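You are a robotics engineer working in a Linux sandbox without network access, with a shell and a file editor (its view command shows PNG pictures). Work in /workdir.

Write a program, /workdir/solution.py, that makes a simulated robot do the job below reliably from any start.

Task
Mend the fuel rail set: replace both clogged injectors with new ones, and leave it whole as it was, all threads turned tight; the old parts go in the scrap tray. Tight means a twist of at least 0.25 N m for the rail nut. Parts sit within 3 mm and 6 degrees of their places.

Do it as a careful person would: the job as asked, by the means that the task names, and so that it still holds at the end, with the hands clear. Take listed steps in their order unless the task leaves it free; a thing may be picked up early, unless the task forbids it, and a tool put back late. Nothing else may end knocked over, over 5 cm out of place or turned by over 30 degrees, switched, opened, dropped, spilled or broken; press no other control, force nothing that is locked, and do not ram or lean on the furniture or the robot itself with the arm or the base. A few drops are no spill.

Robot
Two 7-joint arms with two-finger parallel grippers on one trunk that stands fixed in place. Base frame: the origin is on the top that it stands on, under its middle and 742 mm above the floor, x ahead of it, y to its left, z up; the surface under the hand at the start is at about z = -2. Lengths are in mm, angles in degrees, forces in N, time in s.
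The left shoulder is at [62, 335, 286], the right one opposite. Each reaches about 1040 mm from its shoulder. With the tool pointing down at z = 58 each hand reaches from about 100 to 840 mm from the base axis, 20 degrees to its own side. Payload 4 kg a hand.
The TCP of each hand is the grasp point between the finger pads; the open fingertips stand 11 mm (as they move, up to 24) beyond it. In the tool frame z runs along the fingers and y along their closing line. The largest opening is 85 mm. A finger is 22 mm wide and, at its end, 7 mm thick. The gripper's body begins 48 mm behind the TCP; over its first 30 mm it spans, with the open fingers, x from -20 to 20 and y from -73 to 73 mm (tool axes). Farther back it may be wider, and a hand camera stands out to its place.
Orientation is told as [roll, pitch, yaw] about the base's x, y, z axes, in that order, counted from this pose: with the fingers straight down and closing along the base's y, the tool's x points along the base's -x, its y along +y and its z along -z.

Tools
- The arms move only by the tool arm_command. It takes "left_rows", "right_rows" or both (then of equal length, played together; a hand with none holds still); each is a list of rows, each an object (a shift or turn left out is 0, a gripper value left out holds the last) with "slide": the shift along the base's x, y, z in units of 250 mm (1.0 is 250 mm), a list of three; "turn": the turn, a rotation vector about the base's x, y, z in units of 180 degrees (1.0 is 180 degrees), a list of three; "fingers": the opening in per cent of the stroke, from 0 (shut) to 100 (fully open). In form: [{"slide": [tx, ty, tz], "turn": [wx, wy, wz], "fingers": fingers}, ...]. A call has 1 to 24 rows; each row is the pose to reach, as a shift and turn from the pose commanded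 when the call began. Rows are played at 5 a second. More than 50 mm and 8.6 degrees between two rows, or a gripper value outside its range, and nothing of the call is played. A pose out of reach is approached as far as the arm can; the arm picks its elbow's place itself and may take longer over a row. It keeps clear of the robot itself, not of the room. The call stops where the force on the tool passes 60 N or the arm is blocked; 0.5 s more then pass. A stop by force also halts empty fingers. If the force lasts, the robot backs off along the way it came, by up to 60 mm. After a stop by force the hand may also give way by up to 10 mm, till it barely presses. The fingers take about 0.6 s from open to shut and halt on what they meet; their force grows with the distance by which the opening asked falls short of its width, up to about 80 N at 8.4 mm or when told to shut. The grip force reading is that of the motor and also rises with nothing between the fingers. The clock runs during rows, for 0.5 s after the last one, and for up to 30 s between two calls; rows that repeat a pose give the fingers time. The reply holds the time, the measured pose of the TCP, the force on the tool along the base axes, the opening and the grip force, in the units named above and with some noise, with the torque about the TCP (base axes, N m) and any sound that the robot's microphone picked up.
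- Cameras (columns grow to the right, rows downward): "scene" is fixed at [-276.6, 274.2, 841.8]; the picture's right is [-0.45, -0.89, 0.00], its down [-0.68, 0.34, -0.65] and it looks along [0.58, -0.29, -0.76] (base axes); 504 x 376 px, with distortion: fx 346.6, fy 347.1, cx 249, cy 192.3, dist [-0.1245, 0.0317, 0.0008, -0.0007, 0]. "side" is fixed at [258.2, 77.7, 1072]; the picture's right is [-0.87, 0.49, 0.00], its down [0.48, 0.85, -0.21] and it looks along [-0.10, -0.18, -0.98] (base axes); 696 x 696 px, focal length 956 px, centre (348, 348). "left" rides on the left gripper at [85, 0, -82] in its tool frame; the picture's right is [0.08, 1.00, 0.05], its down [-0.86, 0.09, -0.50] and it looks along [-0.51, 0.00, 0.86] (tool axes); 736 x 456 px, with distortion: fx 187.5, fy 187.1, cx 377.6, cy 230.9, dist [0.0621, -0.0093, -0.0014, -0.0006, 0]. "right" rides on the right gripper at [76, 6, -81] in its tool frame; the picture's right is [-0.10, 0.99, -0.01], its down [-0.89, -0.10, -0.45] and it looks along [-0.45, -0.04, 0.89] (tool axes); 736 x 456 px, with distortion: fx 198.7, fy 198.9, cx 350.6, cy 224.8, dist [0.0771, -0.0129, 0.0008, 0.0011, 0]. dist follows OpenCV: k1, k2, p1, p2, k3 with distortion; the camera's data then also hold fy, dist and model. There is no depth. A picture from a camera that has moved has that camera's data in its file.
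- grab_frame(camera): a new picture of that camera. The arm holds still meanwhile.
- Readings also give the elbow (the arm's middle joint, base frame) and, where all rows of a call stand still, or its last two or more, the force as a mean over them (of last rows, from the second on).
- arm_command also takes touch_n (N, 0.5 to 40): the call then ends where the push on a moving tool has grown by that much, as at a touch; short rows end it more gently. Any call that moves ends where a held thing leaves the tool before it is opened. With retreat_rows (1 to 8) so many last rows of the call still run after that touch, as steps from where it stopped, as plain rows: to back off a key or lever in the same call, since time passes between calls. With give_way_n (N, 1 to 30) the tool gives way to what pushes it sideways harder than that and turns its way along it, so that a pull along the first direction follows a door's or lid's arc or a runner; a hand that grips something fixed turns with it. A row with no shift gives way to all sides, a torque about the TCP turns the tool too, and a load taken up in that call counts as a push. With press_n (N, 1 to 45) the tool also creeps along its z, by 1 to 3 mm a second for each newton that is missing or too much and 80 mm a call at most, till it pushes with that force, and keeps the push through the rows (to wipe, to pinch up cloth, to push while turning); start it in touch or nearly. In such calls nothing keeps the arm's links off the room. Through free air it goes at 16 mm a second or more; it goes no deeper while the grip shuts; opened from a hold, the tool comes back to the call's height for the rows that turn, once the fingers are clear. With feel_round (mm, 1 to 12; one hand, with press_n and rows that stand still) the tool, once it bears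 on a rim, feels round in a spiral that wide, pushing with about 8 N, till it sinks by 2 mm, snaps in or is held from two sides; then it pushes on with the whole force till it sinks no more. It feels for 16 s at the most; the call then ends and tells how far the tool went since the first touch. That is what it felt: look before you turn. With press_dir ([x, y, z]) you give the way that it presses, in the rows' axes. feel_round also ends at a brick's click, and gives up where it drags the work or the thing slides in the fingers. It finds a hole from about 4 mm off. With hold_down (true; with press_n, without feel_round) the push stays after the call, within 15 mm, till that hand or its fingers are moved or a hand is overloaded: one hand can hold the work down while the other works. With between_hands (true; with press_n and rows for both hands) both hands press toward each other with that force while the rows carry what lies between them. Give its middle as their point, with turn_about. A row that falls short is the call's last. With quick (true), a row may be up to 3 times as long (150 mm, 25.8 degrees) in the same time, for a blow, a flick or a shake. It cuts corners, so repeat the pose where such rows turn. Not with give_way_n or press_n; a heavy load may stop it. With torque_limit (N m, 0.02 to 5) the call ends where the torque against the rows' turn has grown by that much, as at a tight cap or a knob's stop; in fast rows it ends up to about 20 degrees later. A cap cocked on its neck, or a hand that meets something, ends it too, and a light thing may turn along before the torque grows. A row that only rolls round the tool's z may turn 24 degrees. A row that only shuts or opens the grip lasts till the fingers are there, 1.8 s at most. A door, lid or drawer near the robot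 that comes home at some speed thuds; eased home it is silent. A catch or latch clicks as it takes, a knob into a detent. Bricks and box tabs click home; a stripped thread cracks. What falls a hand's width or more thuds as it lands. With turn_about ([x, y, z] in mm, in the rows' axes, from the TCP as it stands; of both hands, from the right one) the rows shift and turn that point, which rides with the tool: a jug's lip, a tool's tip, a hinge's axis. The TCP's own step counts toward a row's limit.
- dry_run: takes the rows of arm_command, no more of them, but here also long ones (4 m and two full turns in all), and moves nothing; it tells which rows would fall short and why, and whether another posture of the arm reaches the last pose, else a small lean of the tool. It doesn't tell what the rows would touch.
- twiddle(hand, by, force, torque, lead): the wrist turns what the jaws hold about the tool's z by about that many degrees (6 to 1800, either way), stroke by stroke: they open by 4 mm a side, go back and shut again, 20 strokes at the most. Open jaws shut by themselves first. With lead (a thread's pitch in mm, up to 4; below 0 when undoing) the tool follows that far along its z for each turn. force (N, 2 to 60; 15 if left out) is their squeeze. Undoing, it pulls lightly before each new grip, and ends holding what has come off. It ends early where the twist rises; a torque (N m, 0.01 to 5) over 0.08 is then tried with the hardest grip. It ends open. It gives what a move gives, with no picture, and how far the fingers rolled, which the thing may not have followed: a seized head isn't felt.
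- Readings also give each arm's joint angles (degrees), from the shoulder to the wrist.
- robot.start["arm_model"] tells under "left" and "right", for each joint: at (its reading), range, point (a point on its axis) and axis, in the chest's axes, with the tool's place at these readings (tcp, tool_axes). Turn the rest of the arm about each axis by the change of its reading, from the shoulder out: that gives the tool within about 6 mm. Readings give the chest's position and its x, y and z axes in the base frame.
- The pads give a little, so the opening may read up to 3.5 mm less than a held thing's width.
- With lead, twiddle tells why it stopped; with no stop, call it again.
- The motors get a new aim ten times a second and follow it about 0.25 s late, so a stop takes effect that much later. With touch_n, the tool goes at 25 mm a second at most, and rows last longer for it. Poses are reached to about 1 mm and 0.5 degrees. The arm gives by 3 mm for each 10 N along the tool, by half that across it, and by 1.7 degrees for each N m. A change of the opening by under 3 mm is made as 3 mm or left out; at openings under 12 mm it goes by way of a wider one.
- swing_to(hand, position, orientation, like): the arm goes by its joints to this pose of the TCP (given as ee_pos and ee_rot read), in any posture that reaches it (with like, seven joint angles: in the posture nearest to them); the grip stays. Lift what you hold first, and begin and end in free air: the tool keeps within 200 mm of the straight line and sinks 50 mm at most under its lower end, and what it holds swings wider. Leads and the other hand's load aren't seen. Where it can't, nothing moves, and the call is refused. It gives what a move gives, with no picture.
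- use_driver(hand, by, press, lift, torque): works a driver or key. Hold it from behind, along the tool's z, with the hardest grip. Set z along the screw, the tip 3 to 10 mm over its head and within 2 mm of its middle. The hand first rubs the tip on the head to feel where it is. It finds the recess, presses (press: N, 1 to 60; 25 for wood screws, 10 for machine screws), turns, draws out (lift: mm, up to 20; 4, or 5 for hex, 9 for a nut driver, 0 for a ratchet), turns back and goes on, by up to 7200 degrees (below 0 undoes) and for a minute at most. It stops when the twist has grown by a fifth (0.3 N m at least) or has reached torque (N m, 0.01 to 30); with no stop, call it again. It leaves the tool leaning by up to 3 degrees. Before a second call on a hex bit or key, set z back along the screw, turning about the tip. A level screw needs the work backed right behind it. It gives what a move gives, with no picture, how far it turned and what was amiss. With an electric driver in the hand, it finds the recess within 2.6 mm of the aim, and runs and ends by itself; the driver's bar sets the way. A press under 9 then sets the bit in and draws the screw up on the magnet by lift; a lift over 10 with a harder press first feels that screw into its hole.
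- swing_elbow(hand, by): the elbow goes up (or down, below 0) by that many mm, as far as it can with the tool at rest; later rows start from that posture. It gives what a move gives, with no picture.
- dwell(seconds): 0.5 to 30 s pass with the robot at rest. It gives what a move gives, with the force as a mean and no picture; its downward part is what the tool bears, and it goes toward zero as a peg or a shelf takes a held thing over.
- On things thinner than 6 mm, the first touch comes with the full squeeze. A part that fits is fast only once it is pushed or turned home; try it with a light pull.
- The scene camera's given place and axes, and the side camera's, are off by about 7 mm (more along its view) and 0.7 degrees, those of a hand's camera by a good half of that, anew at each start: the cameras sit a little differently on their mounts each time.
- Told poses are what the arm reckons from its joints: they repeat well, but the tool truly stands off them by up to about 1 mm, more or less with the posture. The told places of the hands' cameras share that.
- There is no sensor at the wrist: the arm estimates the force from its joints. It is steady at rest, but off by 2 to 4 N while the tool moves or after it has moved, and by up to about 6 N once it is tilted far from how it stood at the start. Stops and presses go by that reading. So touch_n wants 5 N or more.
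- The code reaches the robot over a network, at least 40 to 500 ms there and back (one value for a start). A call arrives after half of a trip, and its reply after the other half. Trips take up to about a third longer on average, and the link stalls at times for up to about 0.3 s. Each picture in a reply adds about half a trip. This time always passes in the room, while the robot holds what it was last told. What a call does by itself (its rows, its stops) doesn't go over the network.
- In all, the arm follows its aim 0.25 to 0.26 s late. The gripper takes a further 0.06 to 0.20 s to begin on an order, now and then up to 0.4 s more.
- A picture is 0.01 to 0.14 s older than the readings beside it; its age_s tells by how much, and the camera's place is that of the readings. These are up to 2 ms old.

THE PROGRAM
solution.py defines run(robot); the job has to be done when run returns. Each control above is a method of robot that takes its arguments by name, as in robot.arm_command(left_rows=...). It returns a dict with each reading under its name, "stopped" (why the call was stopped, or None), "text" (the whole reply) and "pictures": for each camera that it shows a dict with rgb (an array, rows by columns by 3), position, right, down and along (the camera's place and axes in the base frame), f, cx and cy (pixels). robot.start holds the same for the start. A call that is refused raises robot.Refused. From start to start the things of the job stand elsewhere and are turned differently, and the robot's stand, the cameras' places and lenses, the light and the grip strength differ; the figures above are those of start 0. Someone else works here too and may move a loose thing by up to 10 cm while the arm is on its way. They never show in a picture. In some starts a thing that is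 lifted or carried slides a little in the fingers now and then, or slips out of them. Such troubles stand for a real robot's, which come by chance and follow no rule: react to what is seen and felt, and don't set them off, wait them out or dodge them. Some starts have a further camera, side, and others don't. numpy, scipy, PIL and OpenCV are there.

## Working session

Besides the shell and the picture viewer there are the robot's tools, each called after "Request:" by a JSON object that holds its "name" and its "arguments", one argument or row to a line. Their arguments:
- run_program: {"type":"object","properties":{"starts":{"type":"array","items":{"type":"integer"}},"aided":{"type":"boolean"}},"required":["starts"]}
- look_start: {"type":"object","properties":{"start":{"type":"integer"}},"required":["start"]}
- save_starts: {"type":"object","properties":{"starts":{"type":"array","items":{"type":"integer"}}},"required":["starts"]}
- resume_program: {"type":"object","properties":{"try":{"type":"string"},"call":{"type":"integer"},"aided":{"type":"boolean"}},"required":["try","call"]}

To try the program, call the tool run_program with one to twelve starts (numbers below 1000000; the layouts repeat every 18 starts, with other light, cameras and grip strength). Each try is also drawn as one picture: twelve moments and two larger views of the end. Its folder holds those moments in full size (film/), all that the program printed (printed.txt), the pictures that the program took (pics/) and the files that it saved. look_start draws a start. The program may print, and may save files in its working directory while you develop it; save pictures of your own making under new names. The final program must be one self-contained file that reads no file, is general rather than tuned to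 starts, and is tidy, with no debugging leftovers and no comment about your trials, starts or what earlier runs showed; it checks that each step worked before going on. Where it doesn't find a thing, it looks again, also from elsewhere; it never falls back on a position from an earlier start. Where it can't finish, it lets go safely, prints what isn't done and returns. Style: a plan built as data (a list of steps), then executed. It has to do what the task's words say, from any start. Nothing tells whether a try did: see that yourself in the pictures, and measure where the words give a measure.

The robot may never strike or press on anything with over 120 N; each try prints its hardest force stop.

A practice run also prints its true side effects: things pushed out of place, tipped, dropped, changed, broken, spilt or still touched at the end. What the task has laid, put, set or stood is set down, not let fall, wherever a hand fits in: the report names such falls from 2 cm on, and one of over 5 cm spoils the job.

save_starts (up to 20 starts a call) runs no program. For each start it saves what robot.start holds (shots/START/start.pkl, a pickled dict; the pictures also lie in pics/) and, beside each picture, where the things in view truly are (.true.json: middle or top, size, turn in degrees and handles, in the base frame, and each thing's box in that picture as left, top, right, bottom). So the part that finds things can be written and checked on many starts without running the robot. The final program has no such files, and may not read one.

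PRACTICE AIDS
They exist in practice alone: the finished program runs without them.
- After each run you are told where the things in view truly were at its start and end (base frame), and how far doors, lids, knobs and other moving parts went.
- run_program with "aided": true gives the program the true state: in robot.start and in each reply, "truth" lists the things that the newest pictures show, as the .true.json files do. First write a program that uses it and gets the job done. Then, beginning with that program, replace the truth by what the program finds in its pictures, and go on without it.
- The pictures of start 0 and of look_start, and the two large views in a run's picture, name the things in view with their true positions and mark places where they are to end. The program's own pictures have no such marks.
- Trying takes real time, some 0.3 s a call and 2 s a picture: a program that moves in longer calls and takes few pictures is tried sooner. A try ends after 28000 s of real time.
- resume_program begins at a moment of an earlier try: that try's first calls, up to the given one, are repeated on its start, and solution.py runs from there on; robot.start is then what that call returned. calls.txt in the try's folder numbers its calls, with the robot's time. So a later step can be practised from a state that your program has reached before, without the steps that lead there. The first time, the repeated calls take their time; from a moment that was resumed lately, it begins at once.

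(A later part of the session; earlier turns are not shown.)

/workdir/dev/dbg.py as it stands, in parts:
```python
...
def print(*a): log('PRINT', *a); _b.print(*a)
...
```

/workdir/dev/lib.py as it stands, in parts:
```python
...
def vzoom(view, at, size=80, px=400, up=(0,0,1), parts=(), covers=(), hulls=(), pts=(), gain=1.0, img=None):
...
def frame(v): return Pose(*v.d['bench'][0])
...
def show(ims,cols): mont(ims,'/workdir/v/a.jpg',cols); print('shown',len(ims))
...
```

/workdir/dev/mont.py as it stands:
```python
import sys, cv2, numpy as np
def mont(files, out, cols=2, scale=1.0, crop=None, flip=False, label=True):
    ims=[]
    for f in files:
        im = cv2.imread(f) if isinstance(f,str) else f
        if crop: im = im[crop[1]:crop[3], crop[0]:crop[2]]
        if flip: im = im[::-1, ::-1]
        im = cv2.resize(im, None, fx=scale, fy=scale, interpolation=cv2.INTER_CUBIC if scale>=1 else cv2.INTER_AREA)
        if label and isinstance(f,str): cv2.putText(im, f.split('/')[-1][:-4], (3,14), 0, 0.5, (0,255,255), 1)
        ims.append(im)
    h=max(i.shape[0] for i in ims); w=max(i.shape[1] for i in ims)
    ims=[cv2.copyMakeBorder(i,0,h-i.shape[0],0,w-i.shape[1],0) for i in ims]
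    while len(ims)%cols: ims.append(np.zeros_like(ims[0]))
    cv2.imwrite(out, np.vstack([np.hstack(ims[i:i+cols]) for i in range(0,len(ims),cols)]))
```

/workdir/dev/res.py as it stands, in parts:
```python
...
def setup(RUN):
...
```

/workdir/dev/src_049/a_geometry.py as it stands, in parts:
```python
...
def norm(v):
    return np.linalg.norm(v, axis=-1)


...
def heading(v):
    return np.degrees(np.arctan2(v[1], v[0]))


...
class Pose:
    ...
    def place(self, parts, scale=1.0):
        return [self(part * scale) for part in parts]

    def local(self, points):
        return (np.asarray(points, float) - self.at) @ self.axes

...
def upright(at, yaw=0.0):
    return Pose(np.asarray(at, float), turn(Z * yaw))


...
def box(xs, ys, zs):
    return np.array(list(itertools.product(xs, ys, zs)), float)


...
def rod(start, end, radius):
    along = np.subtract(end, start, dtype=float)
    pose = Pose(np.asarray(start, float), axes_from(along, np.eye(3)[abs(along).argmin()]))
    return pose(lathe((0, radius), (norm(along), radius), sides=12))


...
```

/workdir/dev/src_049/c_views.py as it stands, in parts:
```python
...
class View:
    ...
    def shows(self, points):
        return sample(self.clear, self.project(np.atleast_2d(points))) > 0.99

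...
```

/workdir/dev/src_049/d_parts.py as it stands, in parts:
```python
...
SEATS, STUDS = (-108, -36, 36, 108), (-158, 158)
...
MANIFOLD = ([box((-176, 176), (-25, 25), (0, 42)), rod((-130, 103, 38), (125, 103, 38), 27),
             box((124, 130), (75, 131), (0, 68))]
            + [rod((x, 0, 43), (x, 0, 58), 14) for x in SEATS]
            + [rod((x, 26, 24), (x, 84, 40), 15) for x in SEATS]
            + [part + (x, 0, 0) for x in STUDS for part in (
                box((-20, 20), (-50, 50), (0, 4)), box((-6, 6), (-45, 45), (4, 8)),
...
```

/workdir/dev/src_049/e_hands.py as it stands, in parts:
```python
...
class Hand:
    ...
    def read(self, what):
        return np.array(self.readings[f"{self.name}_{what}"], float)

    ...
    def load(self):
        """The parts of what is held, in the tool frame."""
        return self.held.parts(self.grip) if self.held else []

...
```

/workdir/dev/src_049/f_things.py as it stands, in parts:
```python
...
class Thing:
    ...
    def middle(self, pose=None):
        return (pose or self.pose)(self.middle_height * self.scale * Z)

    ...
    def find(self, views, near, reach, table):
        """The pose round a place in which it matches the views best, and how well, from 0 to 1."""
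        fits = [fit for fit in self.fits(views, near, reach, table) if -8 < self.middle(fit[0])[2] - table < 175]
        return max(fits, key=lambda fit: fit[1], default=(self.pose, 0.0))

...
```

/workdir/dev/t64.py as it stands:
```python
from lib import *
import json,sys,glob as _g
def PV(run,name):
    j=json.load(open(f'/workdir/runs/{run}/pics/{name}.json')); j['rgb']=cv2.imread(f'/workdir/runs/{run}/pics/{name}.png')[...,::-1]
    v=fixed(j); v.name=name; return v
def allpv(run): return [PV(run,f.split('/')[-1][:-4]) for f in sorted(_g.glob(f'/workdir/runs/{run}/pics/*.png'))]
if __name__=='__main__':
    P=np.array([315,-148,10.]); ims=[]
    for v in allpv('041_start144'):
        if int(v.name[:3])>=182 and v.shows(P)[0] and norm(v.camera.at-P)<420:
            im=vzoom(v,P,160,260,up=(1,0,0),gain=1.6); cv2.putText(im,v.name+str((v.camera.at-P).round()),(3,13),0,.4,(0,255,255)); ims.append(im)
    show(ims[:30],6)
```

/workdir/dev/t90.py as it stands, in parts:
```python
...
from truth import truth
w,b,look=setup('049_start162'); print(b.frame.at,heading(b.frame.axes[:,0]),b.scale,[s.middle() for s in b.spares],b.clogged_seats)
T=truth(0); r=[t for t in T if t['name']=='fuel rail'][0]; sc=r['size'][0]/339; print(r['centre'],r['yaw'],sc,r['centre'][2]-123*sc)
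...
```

View /workdir/v/a.jpg

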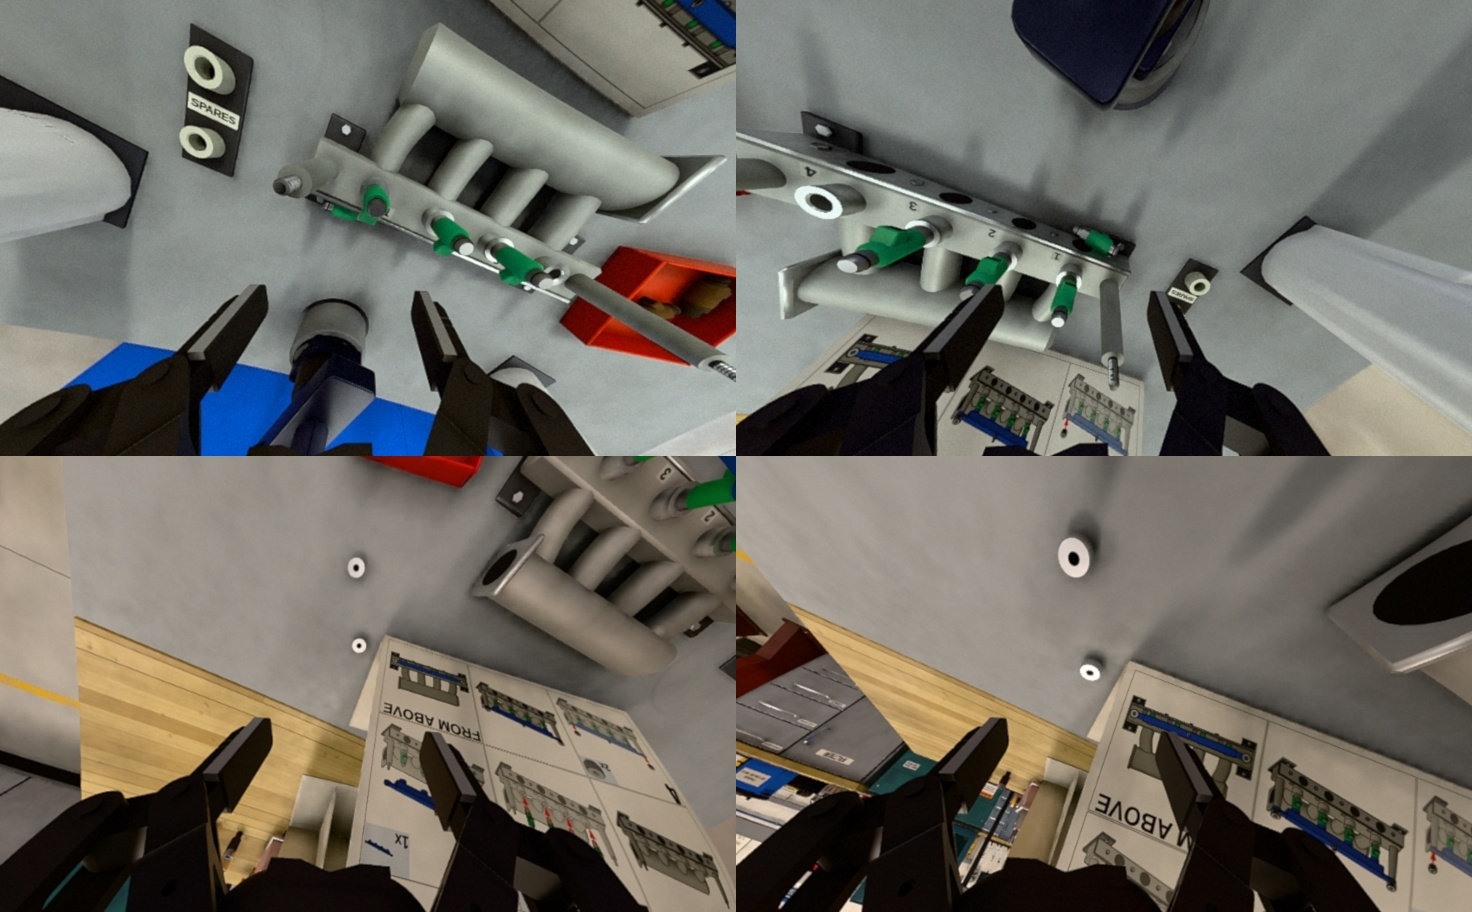

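```bash
cd /workdir/dev; cat > t92.py <<'E'
from res import *
w,b,look=setup('049_start163'); print(b.frame.at,heading(b.frame.axes[:,0]),b.scale,b.clogged_seats)
L=b.leaflet; st=upright((L[0]+L[2])/2,heading(L[2]-L[0])); print(st.local(L))
nut=b.nuts[0]; nut.mounted=False; nut.pose=upright((503,-113,b.table))
vs=[look(n,nut) for n in ('614_left','617_left')]
p,m=nut.find(vs,nut.middle(),20,b.table); print(p.at,m,st.local(p.at))
import json
for t in json.load(open('/workdir/shots/163/pics/000_scene.true.json')) if os.path.exists('/workdir/shots/163/pics/000_scene.true.json') else []: print(t)
E
python3 t92.py | cut -c1-250; ls ../shots/163 ../shots/163/pics; cat truth.py
```

```text
[214.79  82.68  -7.28] -83.76446697167151 0.9469328827228048 [np.int64(0), np.int64(2)]
[[-237.01    0.      0.  ]
 [-237.01  223.      0.  ]
 [ 237.01   -0.      0.  ]
 [ 237.01  223.      0.  ]
 [-237.01  158.    297.  ]
 [-237.01  223.    297.  ]
 [ 237.01  158.    297.  ]
 [ 237.01  223.    297.  ]]
[ 503.91 -113.42   -9.33] 1.0 [239.45  31.83  -2.05]
time_s
things
../shots/163:
pics
start.pkl

../shots/163/pics:
000_left.json
000_left.png
000_left.true.json
000_right.json
000_right.png
000_right.true.json
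000_scene.json
000_scene.png
000_scene.true.json
000_side.json
000_side.png
000_side.true.json
import json,pickle,glob
def truth(i):
    seen={}
    for f in glob.glob(f'/workdir/shots/{i}/pics/*.true.json'):
        for t in json.load(open(f))['things']:
            seen[(t['name'],tuple(t.get('centre',t.get('top'))))]=t
    return [seen[k] for k in sorted(seen)]
def start(i): return pickle.load(open(f'/workdir/shots/{i}/start.pkl','rb'))
```

```bash
cd /workdir/dev; python3 t90.py 2>&1 | cut -c1-260; python3 -c "
import cv2,numpy as np,os
fs=sorted(f for f in os.listdir('/workdir/runs/051_start162/pics') if f.endswith('png')); print(fs)
a=[cv2.resize(cv2.imread('/workdir/runs/051_start162/pics/%s.png'%n)[130:400,190:550],None,fx=2,fy=2,interpolation=cv2.INTER_CUBIC) for n in ('518_left','538_left','558_left','479_left')]
cv2.imwrite('/workdir/v/a.jpg',np.vstack([np.hstack(a[:2]),np.hstack(a[2:])]))"
```

```text
[237.02 -23.53   0.62] -80.45262410996125 0.946631463096474 [array([283.47, 139.25,  15.55]), array([ 30.64, 204.7 ,  14.02])] [np.int64(2), np.int64(3)]
[235.0, -24.0, 115.0] -80.0 0.9528023598820059 -2.1946902654867273
424_left 0.78 0.81 mid [-94.09 -47.55  13.48] axis [-0.91  0.23  0.34] conn [-0.33  0.09 -0.94] tool z [-0.22  0.04 -0.98] y [-0.96  0.19  0.22] tips [ -77.1   -51.19    3.81 -136.4   -39.24   17.4 ]
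447_left 0.69 0.68 mid [-113.51  -39.62   15.01] axis [-0.96 -0.01  0.28] conn [-0.19  0.75 -0.64] tool z [-0.24  0.21 -0.95] y [ 0.97  0.02 -0.24] tips [-144.48  -39.88   21.03  -84.35  -38.61    5.94]
466_left 0.66 0.65 mid [-114.27  -39.31   14.03] axis [-0.95 -0.04  0.31] conn [0.19 0.71 0.68] tool z [-0.24  0.42 -0.88] y [ 0.97  0.06 -0.24] tips [-144.29  -40.32   22.35  -84.17  -36.41    7.7 ]
511_left 0.66 0.62 mid [-114.91  -39.74   12.55] axis [-0.93 -0.02  0.36] conn [0.21 0.79 0.58] tool z [-0.34  0.22 -0.91] y [ 0.94 -0.   -0.35] tips [-142.09  -41.41   27.93  -84.02  -41.51    6.2 ]
531_left 0.76 0.72 mid [-114.86  -39.13   12.83] axis [-0.94 -0.05  0.33] conn [0.13 0.85 0.51] tool z [-0.25  0.41 -0.87] y [ 0.97  0.09 -0.24] tips [-144.43  -41.46   23.03  -84.5   -36.14    8.07]
549_left 0.65 0.58 mid [-124.87  -38.56   17.68] axis [ 0.98 -0.06 -0.2 ] conn [-0.21 -0.32 -0.92] tool z [-0.18  0.22 -0.96] y [ 0.98  0.01 -0.18] tips [-157.7   -38.01   16.81  -96.69  -37.53    5.77]
['475_left.png', '476_right.png', '479_left.png', '483_left.png', '503_left.png', '508_left.png', '511_left.png', '514_left.png', '518_left.png', '528_left.png', '533_left.png', '538_left.png', '550_left.png', '553_left.png', '558_left.png', '569_left.png', '572_left.png', '577_left.png']
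```

View /workdir/v/a.jpg

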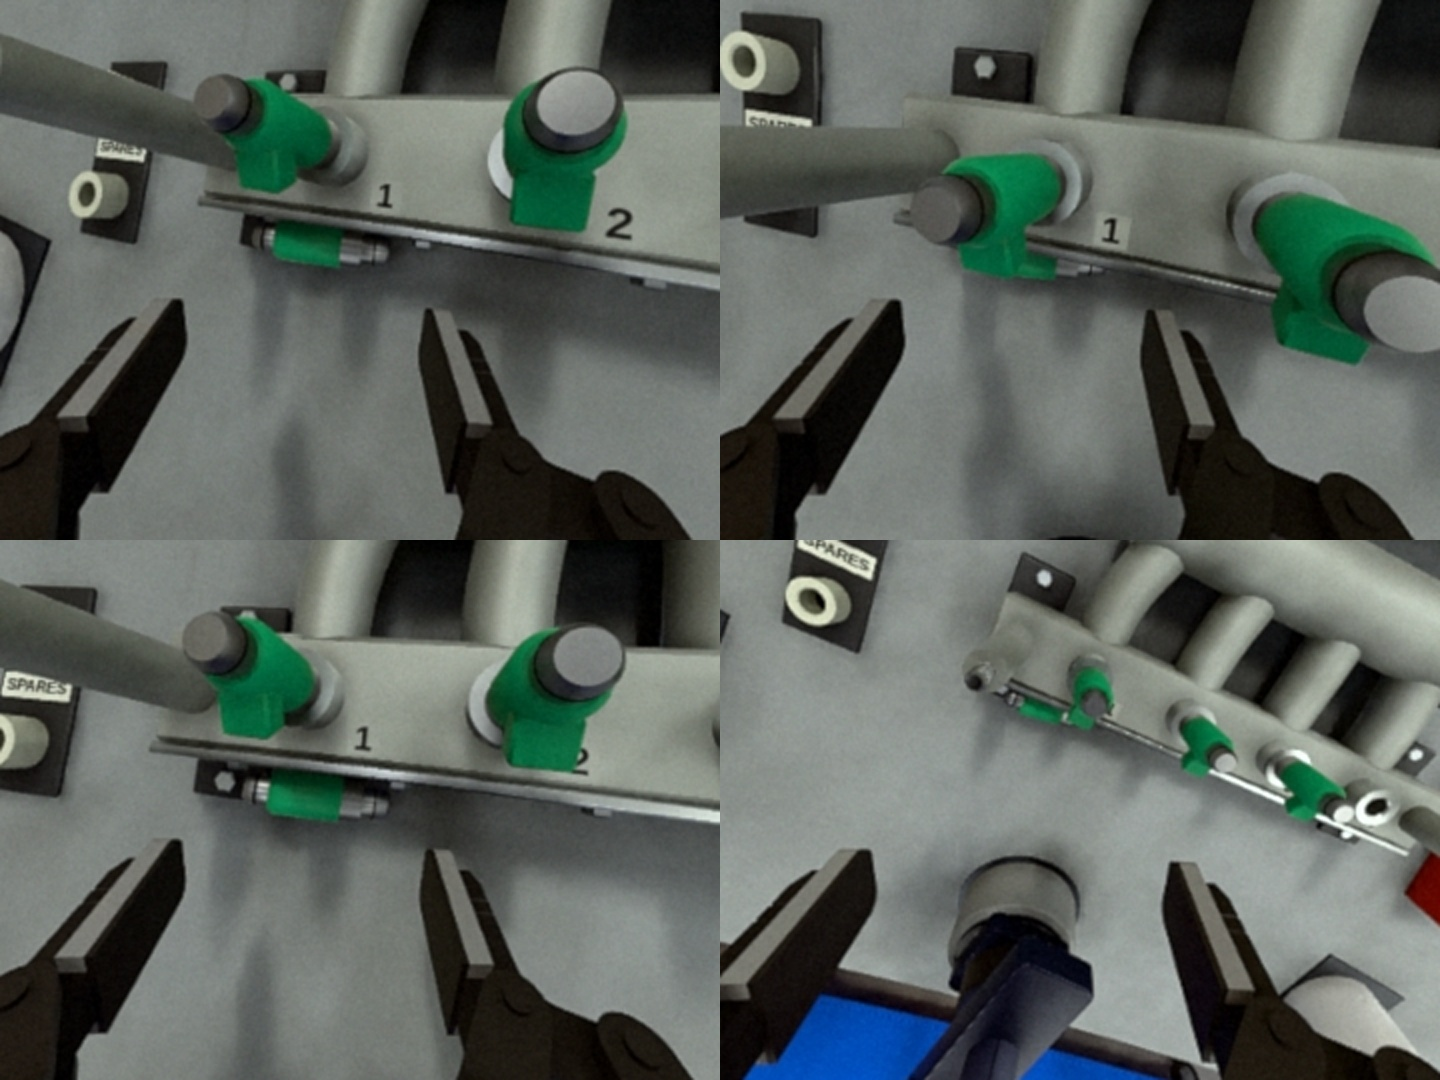

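```bash
cd /workdir/dev; sed -n 1,40p t64.py; grep -n "def vzoom" -A14 lib.py; grep -n "def show" -A8 lib.py; grep -n "^def " lib.py
```

```text
from lib import *
import json,sys,glob as _g
def PV(run,name):
    j=json.load(open(f'/workdir/runs/{run}/pics/{name}.json')); j['rgb']=cv2.imread(f'/workdir/runs/{run}/pics/{name}.png')[...,::-1]
    v=fixed(j); v.name=name; return v
def allpv(run): return [PV(run,f.split('/')[-1][:-4]) for f in sorted(_g.glob(f'/workdir/runs/{run}/pics/*.png'))]
if __name__=='__main__':
    P=np.array([315,-148,10.]); ims=[]
    for v in allpv('041_start144'):
        if int(v.name[:3])>=182 and v.shows(P)[0] and norm(v.camera.at-P)<420:
            im=vzoom(v,P,160,260,up=(1,0,0),gain=1.6); cv2.putText(im,v.name+str((v.camera.at-P).round()),(3,13),0,.4,(0,255,255)); ims.append(im)
    show(ims[:30],6)
5:def vzoom(view, at, size=80, px=400, up=(0,0,1), parts=(), covers=(), hulls=(), pts=(), gain=1.0, img=None):
6-    at=np.asarray(at,float); eye=view.camera.at; v=at-eye; D=norm(v); v=v/D
7-    r=unit(np.cross(v,up)); d=np.cross(v,r); g=(np.arange(px)-px/2+.5)/px*size
8-    uv=view.project(at+g[None,:,None]*r+g[:,None,None]*d).astype(np.float32)
9-    src=np.clip(view.rgb[...,::-1]*gain,0,255).astype(np.uint8) if img is None else img
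10-    im=cv2.remap(src,uv[...,0],uv[...,1],cv2.INTER_CUBIC)
11-    def pp(P):
12-        c=(np.asarray(P,float)-eye)@np.array([r,d,v]).T; return c[:,:2]/np.maximum(c[:,2:],1)*D/size*px+px/2-.5
13-    if len(parts):
14-        w,n=outline(view,parts,covers)
15-        for p in pp(w@np.vstack(parts)): cv2.circle(im,tuple((p*16).astype(int)),12,(0,0,255),-1,cv2.LINE_AA,4)
16-    for h in hulls: cv2.polylines(im,[cv2.convexHull((pp(h)*16).astype(np.int32))],True,(0,255,255),1,cv2.LINE_AA,4)
17-    if len(pts):
18-        for p in pp(pts): cv2.circle(im,tuple((p*16).astype(int)),24,(255,0,255),-1,cv2.LINE_AA,4)
19-    return im
71:def show(ims,cols): mont(ims,'/workdir/v/a.jpg',cols); print('shown',len(ims))
72-def bench_of(r):
73-    import os
74-    f='/tmp/bench_%s.pkl'%r
75-    if not os.path.exists(f): pickle.dump(Bench([v.without(armparts(v)+STAND_PARTS) for v in (V(r,n) for n in range(1,9))]),open(f,'wb'))
76-    return pickle.load(open(f,'rb'))
77-def sync(b,d):
78-    b.frame=Pose(*d['bench'][0]); b.scale=d['bench'][1]
79-    for t,(_,p),l in zip(b.things,d['bench'][2],d.get('lost') or [0]*9): t.pose=Pose(*p); t.scale=b.scale; t.lost=l
5:def vzoom(view, at, size=80, px=400, up=(0,0,1), parts=(), covers=(), hulls=(), pts=(), gain=1.0, img=None):
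20:def fixed(p): return View(p,camera_of(p))
22:def loadview(f, corr=None):
27:def views(run): return [loadview(f) for f in sorted(_g.glob(f'/workdir/runs/{run}/v*.pkl'))]
28:def rtruth(run): return pickle.load(open(f'/workdir/runs/{run}/truth.pkl','rb'))
29:def vortho(v,z=0,x=(-150,750),y=(-800,800),mm=3,img=None):
33:def bgr(v): return np.clip(v.rgb[...,::-1],0,255).astype(np.uint8)
36:def armparts(v):
42:def survey(r,tags=('start','rest','inner','front')): return [v.without(armparts(v)+STAND_PARTS) for v in views(r) if v.tag in tags]
43:def tfix(r):
47:def seatedparts(F,s): return [p for x in SEATS for p in (F@upright(np.array([x,0,SEAT_HEIGHT])*s)).place(INJECTOR_BODY,s)]
48:def flat(v,P,a,b,ra,rb,s,k=8,step=5,gain=1.3):
62:def V(run,n): return loadview(f'/workdir/runs/{run}/v{n:03d}.pkl')
63:def meta(run): return [(int(f[-7:-4]),pickle.load(open(f,'rb'))) for f in sorted(_g.glob(f'/workdir/runs/{run}/v*.pkl'))]
64:def runs(p): return [f.split('/')[-1] for f in sorted(_g.glob(f'/workdir/runs/{p}_start*'))]
65:def sel(p,who='',tag=''): return [V(r,n) for r in runs(p) for n,d in meta(r) if who in d['who'] and tag in (d['tag'] or '')]
66:def held(v): return v.tool@Pose(*v.d['held'][v.hand][1])
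67:def scale(v): return v.d['bench'][1]
68:def frame(v): return Pose(*v.d['bench'][0])
69:def label(im,v,t=''): cv2.putText(im,v.file.split('/')[-2].replace('_start',' s')+' '+v.file[-7:-4]+' '+t,(3,13),0,.45,(0,255,255)); return im
70:def near(v,p,kind=''): return min((t for t in v.d['truth'] if 'centre' in t and kind in t['name']),key=lambda t:norm(p-t['centre']),default=None)
71:def show(ims,cols): mont(ims,'/workdir/v/a.jpg',cols); print('shown',len(ims))
72:def bench_of(r):
77:def sync(b,d):
80:def pairs(r,kind='nut'):
93:def worker_at(r,n):
```

```bash
cd /workdir/dev; cat > t93.py <<'E'
from res import *
w,b,look=setup('049_start162')
F=upright((235.3,-24.3,-2.2),-80.25); s=0.953
names=[f.split('/')[-1][:-4] for f in sorted(glob.glob('/workdir/runs/049_start162/pics/*.png'))]
c=[]
for n in names:
    h=w.hands[n.endswith('right')]; j=json.load(open(f'/workdir/runs/049_start162/pics/{n}.json')); j['rgb']=cv2.imread(f'/workdir/runs/049_start162/pics/{n}.png')[...,::-1]
    v=h.look(j)
    for x in (-170,170):
        P=F(np.array([x,-27,25.])*s)
        e=F.local(v.camera.at)
        if v.shows(P)[0] and e[1]<-10: c.append((norm(v.camera.at-P),n,v,P,e))
c.sort(key=lambda t:t[0]); ims=[]; es=[]
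for d,n,v,P,e in c:
    if any(norm(e-o)<45 for o in es): continue
    es.append(e)
    im=vzoom(v,P,110,360,up=(0,0,1),hulls=[F(MANIFOLD[0]*s)],gain=1.5); cv2.putText(im,n+str(e.round()),(3,13),0,.45,(0,255,255)); ims.append(im)
show(ims[:12],4)
E
sed -i 's/^from res import \*/from res import *\nimport glob/' t93.py; python3 t93.py
```

```text
shown 12
```

View /workdir/v/a.jpg

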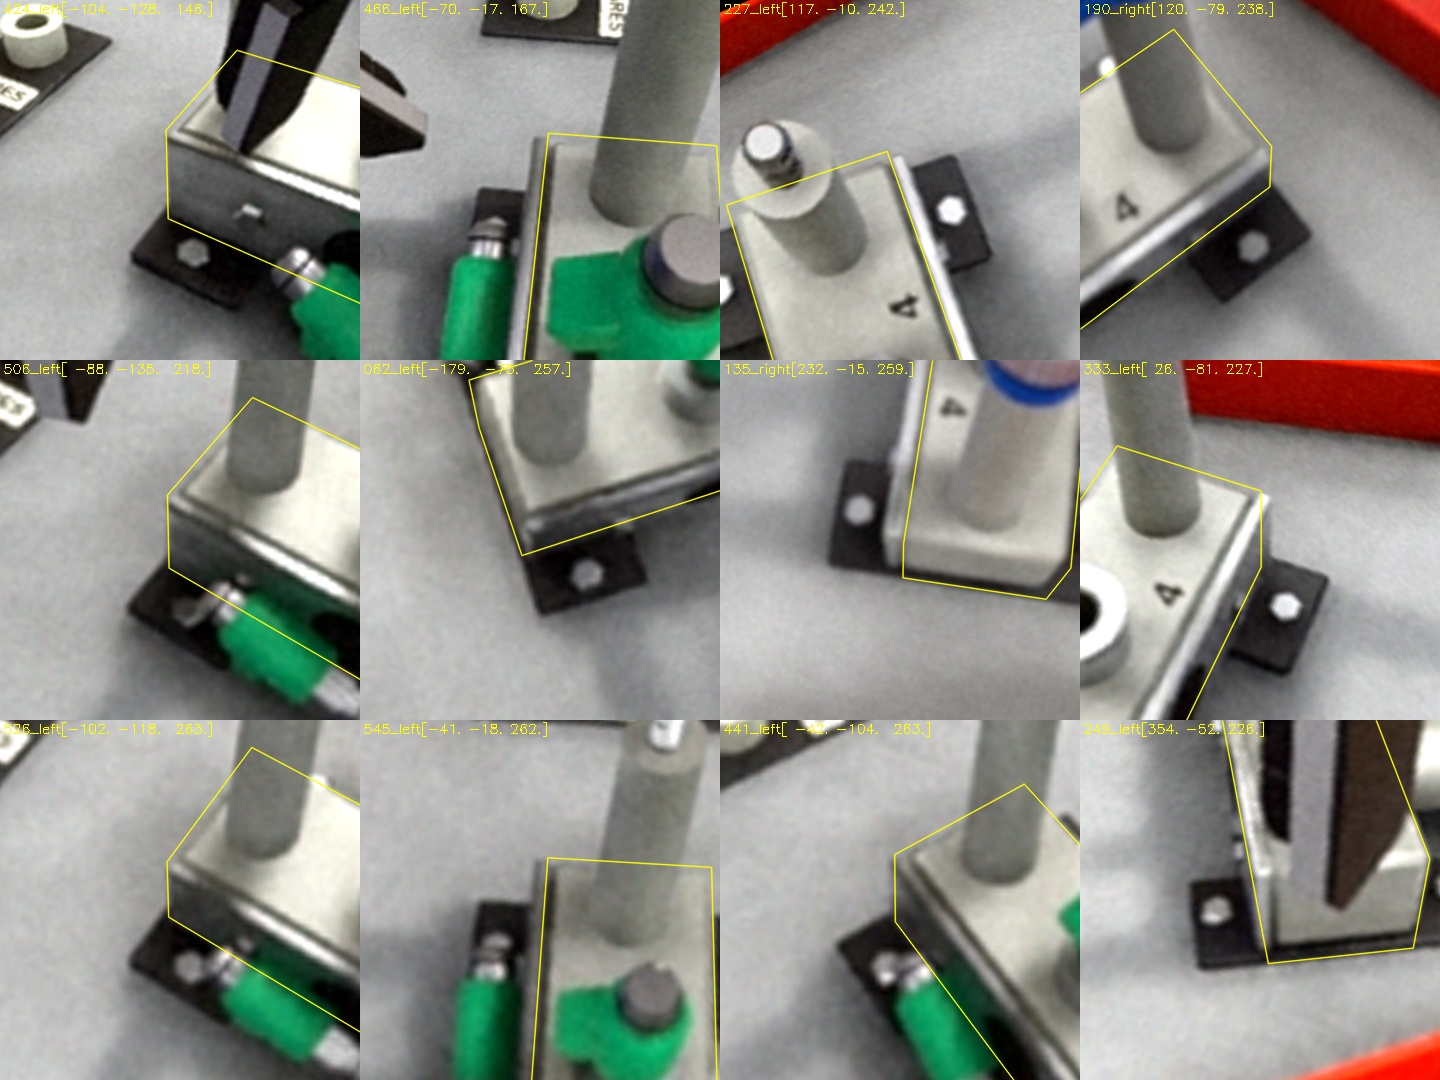

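```bash
cd /workdir/dev; python3 - <<'E'
s=open('t93.py').read()
s=s.replace("hulls=[F(MANIFOLD[0]*s)]","hulls=F.place([box((-175,175),(-30,25),(0,42))]+[rod((x,-30,22),(x,-33,22),4) for x in range(-144,145,72)]+[p+(x,0,0) for x in STUDS for p in (box((-18,18),(-54,54),(0,4)),box((-5,5),(-47,47),(4,8)))],s)")
s=s.replace("c.sort(","c+=[(norm(v.camera.at-P)+40,n,v,P,e+1000) for _,n,v,_,e in c for P in [F(np.array([0,-27,25.]))] if v.shows(P)[0] and e[1]<-90]\nc.sort(")
open('t94.py','w').write(s)
E
python3 t94.py
```

```text
shown 12
```

View /workdir/v/a.jpg

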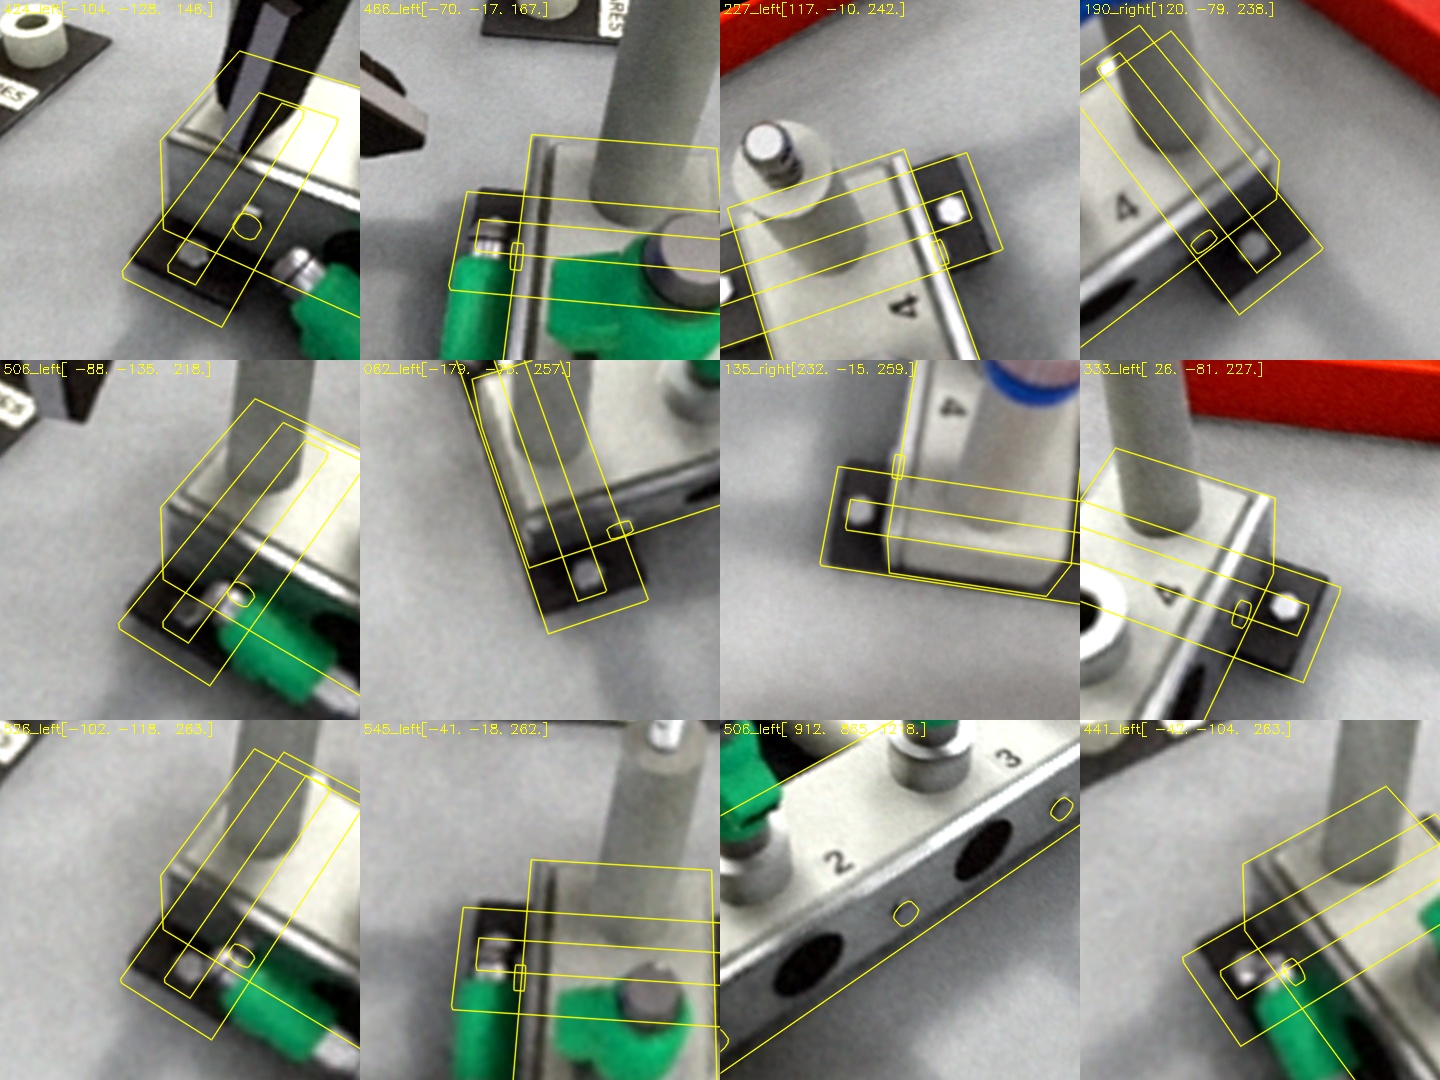

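```bash
cd /workdir/dev; sed -n 1,200p src/c_views.py
```

```text
# ---------------------------------------------------------------- pictures

# A tint is the least of some linear mixes of r, g and b; a pixel has it where it passes a share of its brightness.
TINTS = {"green": ([(-0.75, 1, -0.25)], 0.5), "blue": ([(-0.7, -0.3, 1)], 0.5), "red": ([(1, -0.8, -0.2)], 0.9),
         "brown": ([(0, 1.3, -1.3), (1, -1, 0), (-0.7, 2, 0)], 0.2),
         "dark": ([(-1 / 3, -1 / 3, -1 / 3)], 0.0), "light": ([(1 / 3, 1 / 3, 1 / 3)], 0.0)}


def sample(image, pixels):
    """The image's values at these pixels, zero outside it."""
    return map_coordinates(image, [pixels[..., 1], pixels[..., 0]], order=1, output=np.float32)


def paint(canvas, pixels, value=1):
    """Fills the convex hull of the pixels."""
    if len(pixels) > 2:
        cv2.fillConvexPoly(canvas, cv2.convexHull(np.round(pixels * 8).astype(np.int32)), value, shift=3)
    return canvas


def camera_of(picture):
    return Pose(np.array(picture["position"], float),
                Rotation.from_matrix(np.column_stack([picture[k] for k in ("right", "down", "along")])).as_matrix())


class View:
    """A white-balanced picture with its camera. `clear` is 1 where it counts, `empty` where it shows no known thing."""

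    def __init__(self, picture, camera):
        self.camera = camera
        self.focal = np.array([picture["f"], picture.get("fy", picture["f"])])
        self.centre = np.array([picture["cx"], picture["cy"]])
        self.dist = np.array(picture.get("dist", np.zeros(5)), float)
        rgb = np.asarray(picture["rgb"], np.float32)
        some = rgb[::4, ::4].reshape(-1, 3) + 1
        some = some[some.mean(1) > np.percentile(some.mean(1), 30)]
        some = some / some.mean(1, keepdims=True)
        greyish = some[np.ptp(some, axis=1) <= np.percentile(np.ptp(some, axis=1), 60)]
        self.rgb = rgb / np.median(greyish, axis=0)
        self.clear = self.empty = np.ones(rgb.shape[:2], np.uint8)
        self.tints, self.masks = {}, {}

    def project(self, points):
        """The pixels of points; those far outside the lens's field are put well outside the picture."""
        c = self.camera.local(points)
        depth = np.maximum(c[..., 2], np.hypot(c[..., 0], c[..., 1]) / 12 + 1e-9)
        x, y = c[..., 0] / depth, c[..., 1] / depth
        k1, k2, p1, p2, k3 = self.dist
        r = x * x + y * y
        s = np.minimum(r, 5.0)
        gain = 1 + s * (k1 + s * (k2 + s * k3))
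        bent = [x * gain + 2 * p1 * x * y + p2 * (r + 2 * x * x), y * gain + p1 * (r + 2 * y * y) + 2 * p2 * x * y]
        return np.stack(bent, -1) * self.focal + self.centre

    def rays(self, pixels):
        flat = ((np.asarray(pixels, float) - self.centre) / self.focal).reshape(-1, 1, 2)
        flat = cv2.undistortPoints(flat, np.eye(3), self.dist)[:, 0]
        rays = unit(np.column_stack([flat, np.ones(len(flat))])) @ self.camera.axes.T
        return rays.reshape(np.shape(pixels)[:-1] + (3,))

    def hit(self, pixels, height):
        """Where the pixels' rays meet a level plane."""
        rays = self.rays(pixels)
        return self.camera.at + rays * ((height - self.camera.at[2]) / np.minimum(rays[..., 2:], -1e-3))

    def shows(self, points):
        return sample(self.clear, self.project(np.atleast_2d(points))) > 0.99

    def without(self, parts):
        """The same view, with what these parts cover left out."""
        covered = np.zeros_like(self.clear)
        for part in parts:
            points = wireframe([part], 40) if np.ptp(part, axis=0).max() > 150 else part
            paint(covered, self.project(points[unit(self.camera.local(points))[:, 2] > 0.2]))
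        view = copy.copy(self)
        view.clear = self.clear * (cv2.dilate(covered, np.ones((3, 3), np.uint8)) == 0)
        return view

    def seen_from(self, frame):
        """The same view, with its camera given in another frame."""
        view = copy.copy(self)
        view.camera = frame.inverse() @ self.camera
        return view

    def tint(self, name):
        if name not in self.tints:
            self.tints[name] = cv2.GaussianBlur((self.rgb @ np.float32(TINTS[name][0]).T).min(2), (0, 0), 0.6)
        return self.tints[name]

    def mask(self, name):
        if name not in self.masks:
            self.masks[name] = self.tint(name) > 4 + TINTS[name][1] * self.tint("light")
        return self.masks[name] & self.clear


class Chart:
    """A grid of points on a level plane, on which several views can be compared."""

    def __init__(self, xs, ys, height, step):
        self.step = step
        grids = np.meshgrid(np.arange(*xs, step), np.arange(*ys, step), [height], indexing="ij")
        self.points = np.stack(grids, -1)[:, :, 0]

    @classmethod
    def around(cls, point, reach, step):
        return cls((point[0] - reach, point[0] + reach), (point[1] - reach, point[1] + reach), point[2], step)

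    def votes(self, views, mask_of):
        """For each point, the share of the views showing it whose mask holds there."""
        hits, seen = 0.0, 0.0
        for view in views:
            pixels = view.project(self.points)
            hits, seen = hits + sample(mask_of(view), pixels), seen + sample(view.clear, pixels)
        return hits / np.maximum(seen, 1)

    def patches(self, mask, least, most=np.inf):
        """The points of each connected patch with an area (mm2) between the bounds, the largest first."""
        _, labels, stats, _ = cv2.connectedComponentsWithStats(mask.astype(np.uint8))
        areas = stats[:, cv2.CC_STAT_AREA] * self.step ** 2
        return [self.points[labels == k] for k in np.argsort(-areas) if k and least <= areas[k] <= most]


def crossing(sightings):
    """The point nearest to the rays of sightings (view, point); if they leave it open, at the first one's height."""
    weights, target = 0.002 * np.outer(Z, Z), 0.002 * sightings[0][1][2] * Z
    for view, point in sightings:
        ray = unit(point - view.camera.at)
        across = np.eye(3) - np.outer(ray, ray)
        weights, target = weights + across, target + across @ point
    return np.linalg.solve(weights, target)


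def contrast(views, places, pale, dark):
    """For each place, how much lighter (as a logarithm) the views show it at the pale offsets than at the dark ones."""
    total, count = 0.0, 0.5
    for view in views:
        light, means, weight = np.log(view.tint("light") + 10) * view.clear, [], 1.0
        for offsets in (pale, dark):
            pixels = view.project(places[:, None] + offsets)
            seen = sample(view.clear, pixels).mean(1)
            means.append(sample(light, pixels).mean(1) / np.maximum(seen, 1e-3))
            weight = weight * seen
        total, count = total + weight * (means[0] - means[1]), count + weight
    return total / count


def rectangle(points):
    """The smallest level rectangle round points: its pose, with x along its longer side, and its size."""
    centre, size, yaw = cv2.minAreaRect(np.float32(points[:, :2]))
    return upright((*centre, points[0, 2]), yaw + 90 * (size[1] > size[0])), sorted(size, reverse=True)


def hidden(points, eye, cover):
    """Which points a convex part hides from an eye."""
    faces = ConvexHull(cover).equations
    at_eye, at_points = faces[:, :3] @ eye + faces[:, 3], points @ faces[:, :3].T + faces[:, 3]
    crossings = at_eye / (at_eye - at_points + 1e-12)
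    enters = np.where(at_eye > at_points, crossings, 0).max(1)
    leaves = np.where(at_eye > at_points, np.inf, crossings).min(1)
    return (enters < leaves) & (enters < 1 - 1 / norm(points - eye))


def outline(view, parts, covers=()):
    """Points along the outline of convex parts: weights over their vertices, and outward normals.

    Stretches within another part, or behind one of the covers, are left out.
    """
    def polygon(vertices):
        pixels = view.project(vertices)
        order = cv2.convexHull(pixels.astype(np.float32), returnPoints=False)[:, 0]
        sides = pixels[np.roll(order, -1)] - pixels[order]
        normals = unit(sides[:, ::-1] * (1, -1))
        return order, norm(sides), normals, (normals * pixels[order]).sum(1)

    vertices = np.vstack(parts)
    polygons = [polygon(part) for part in parts]
    weights, normals, owners, first = [], [], [], 0
    for k, (order, lengths, outward, _) in enumerate(polygons):
        ends = np.cumsum(lengths)
        along = np.linspace(0, ends[-1], int(np.clip(ends[-1] / 1.5, 16, 240)), endpoint=False) + 1e-6
        side = np.minimum(np.searchsorted(ends, along), len(order) - 1)
        rest = (ends[side] - along) / np.maximum(lengths[side], 1e-9)
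        weight = np.zeros((len(along), len(vertices)))
        weight[np.arange(len(along)), first + order[side]] = rest
        weight[np.arange(len(along)), first + np.roll(order, -1)[side]] += 1 - rest
        weights.append(weight)
        normals.append(outward[side])
        owners.append(np.full(len(along), k))
        first += len(parts[k])
    weights, normals, owners = np.vstack(weights), np.vstack(normals), np.concatenate(owners)
    points = weights @ vertices
    pixels = view.project(points)
    keep = (sample(view.clear, pixels + normals) > 0.99) & (sample(view.clear, pixels - normals) > 0.99)
    for k, (_, _, outward, offsets) in enumerate(polygons):
        keep &= (owners == k) | (((pixels + normals) @ outward.T - offsets).max(1) > 0.7)
    for cover in covers:
        keep &= ~hidden(points, view.camera.at, cover)
    return weights[keep], normals[keep]
```

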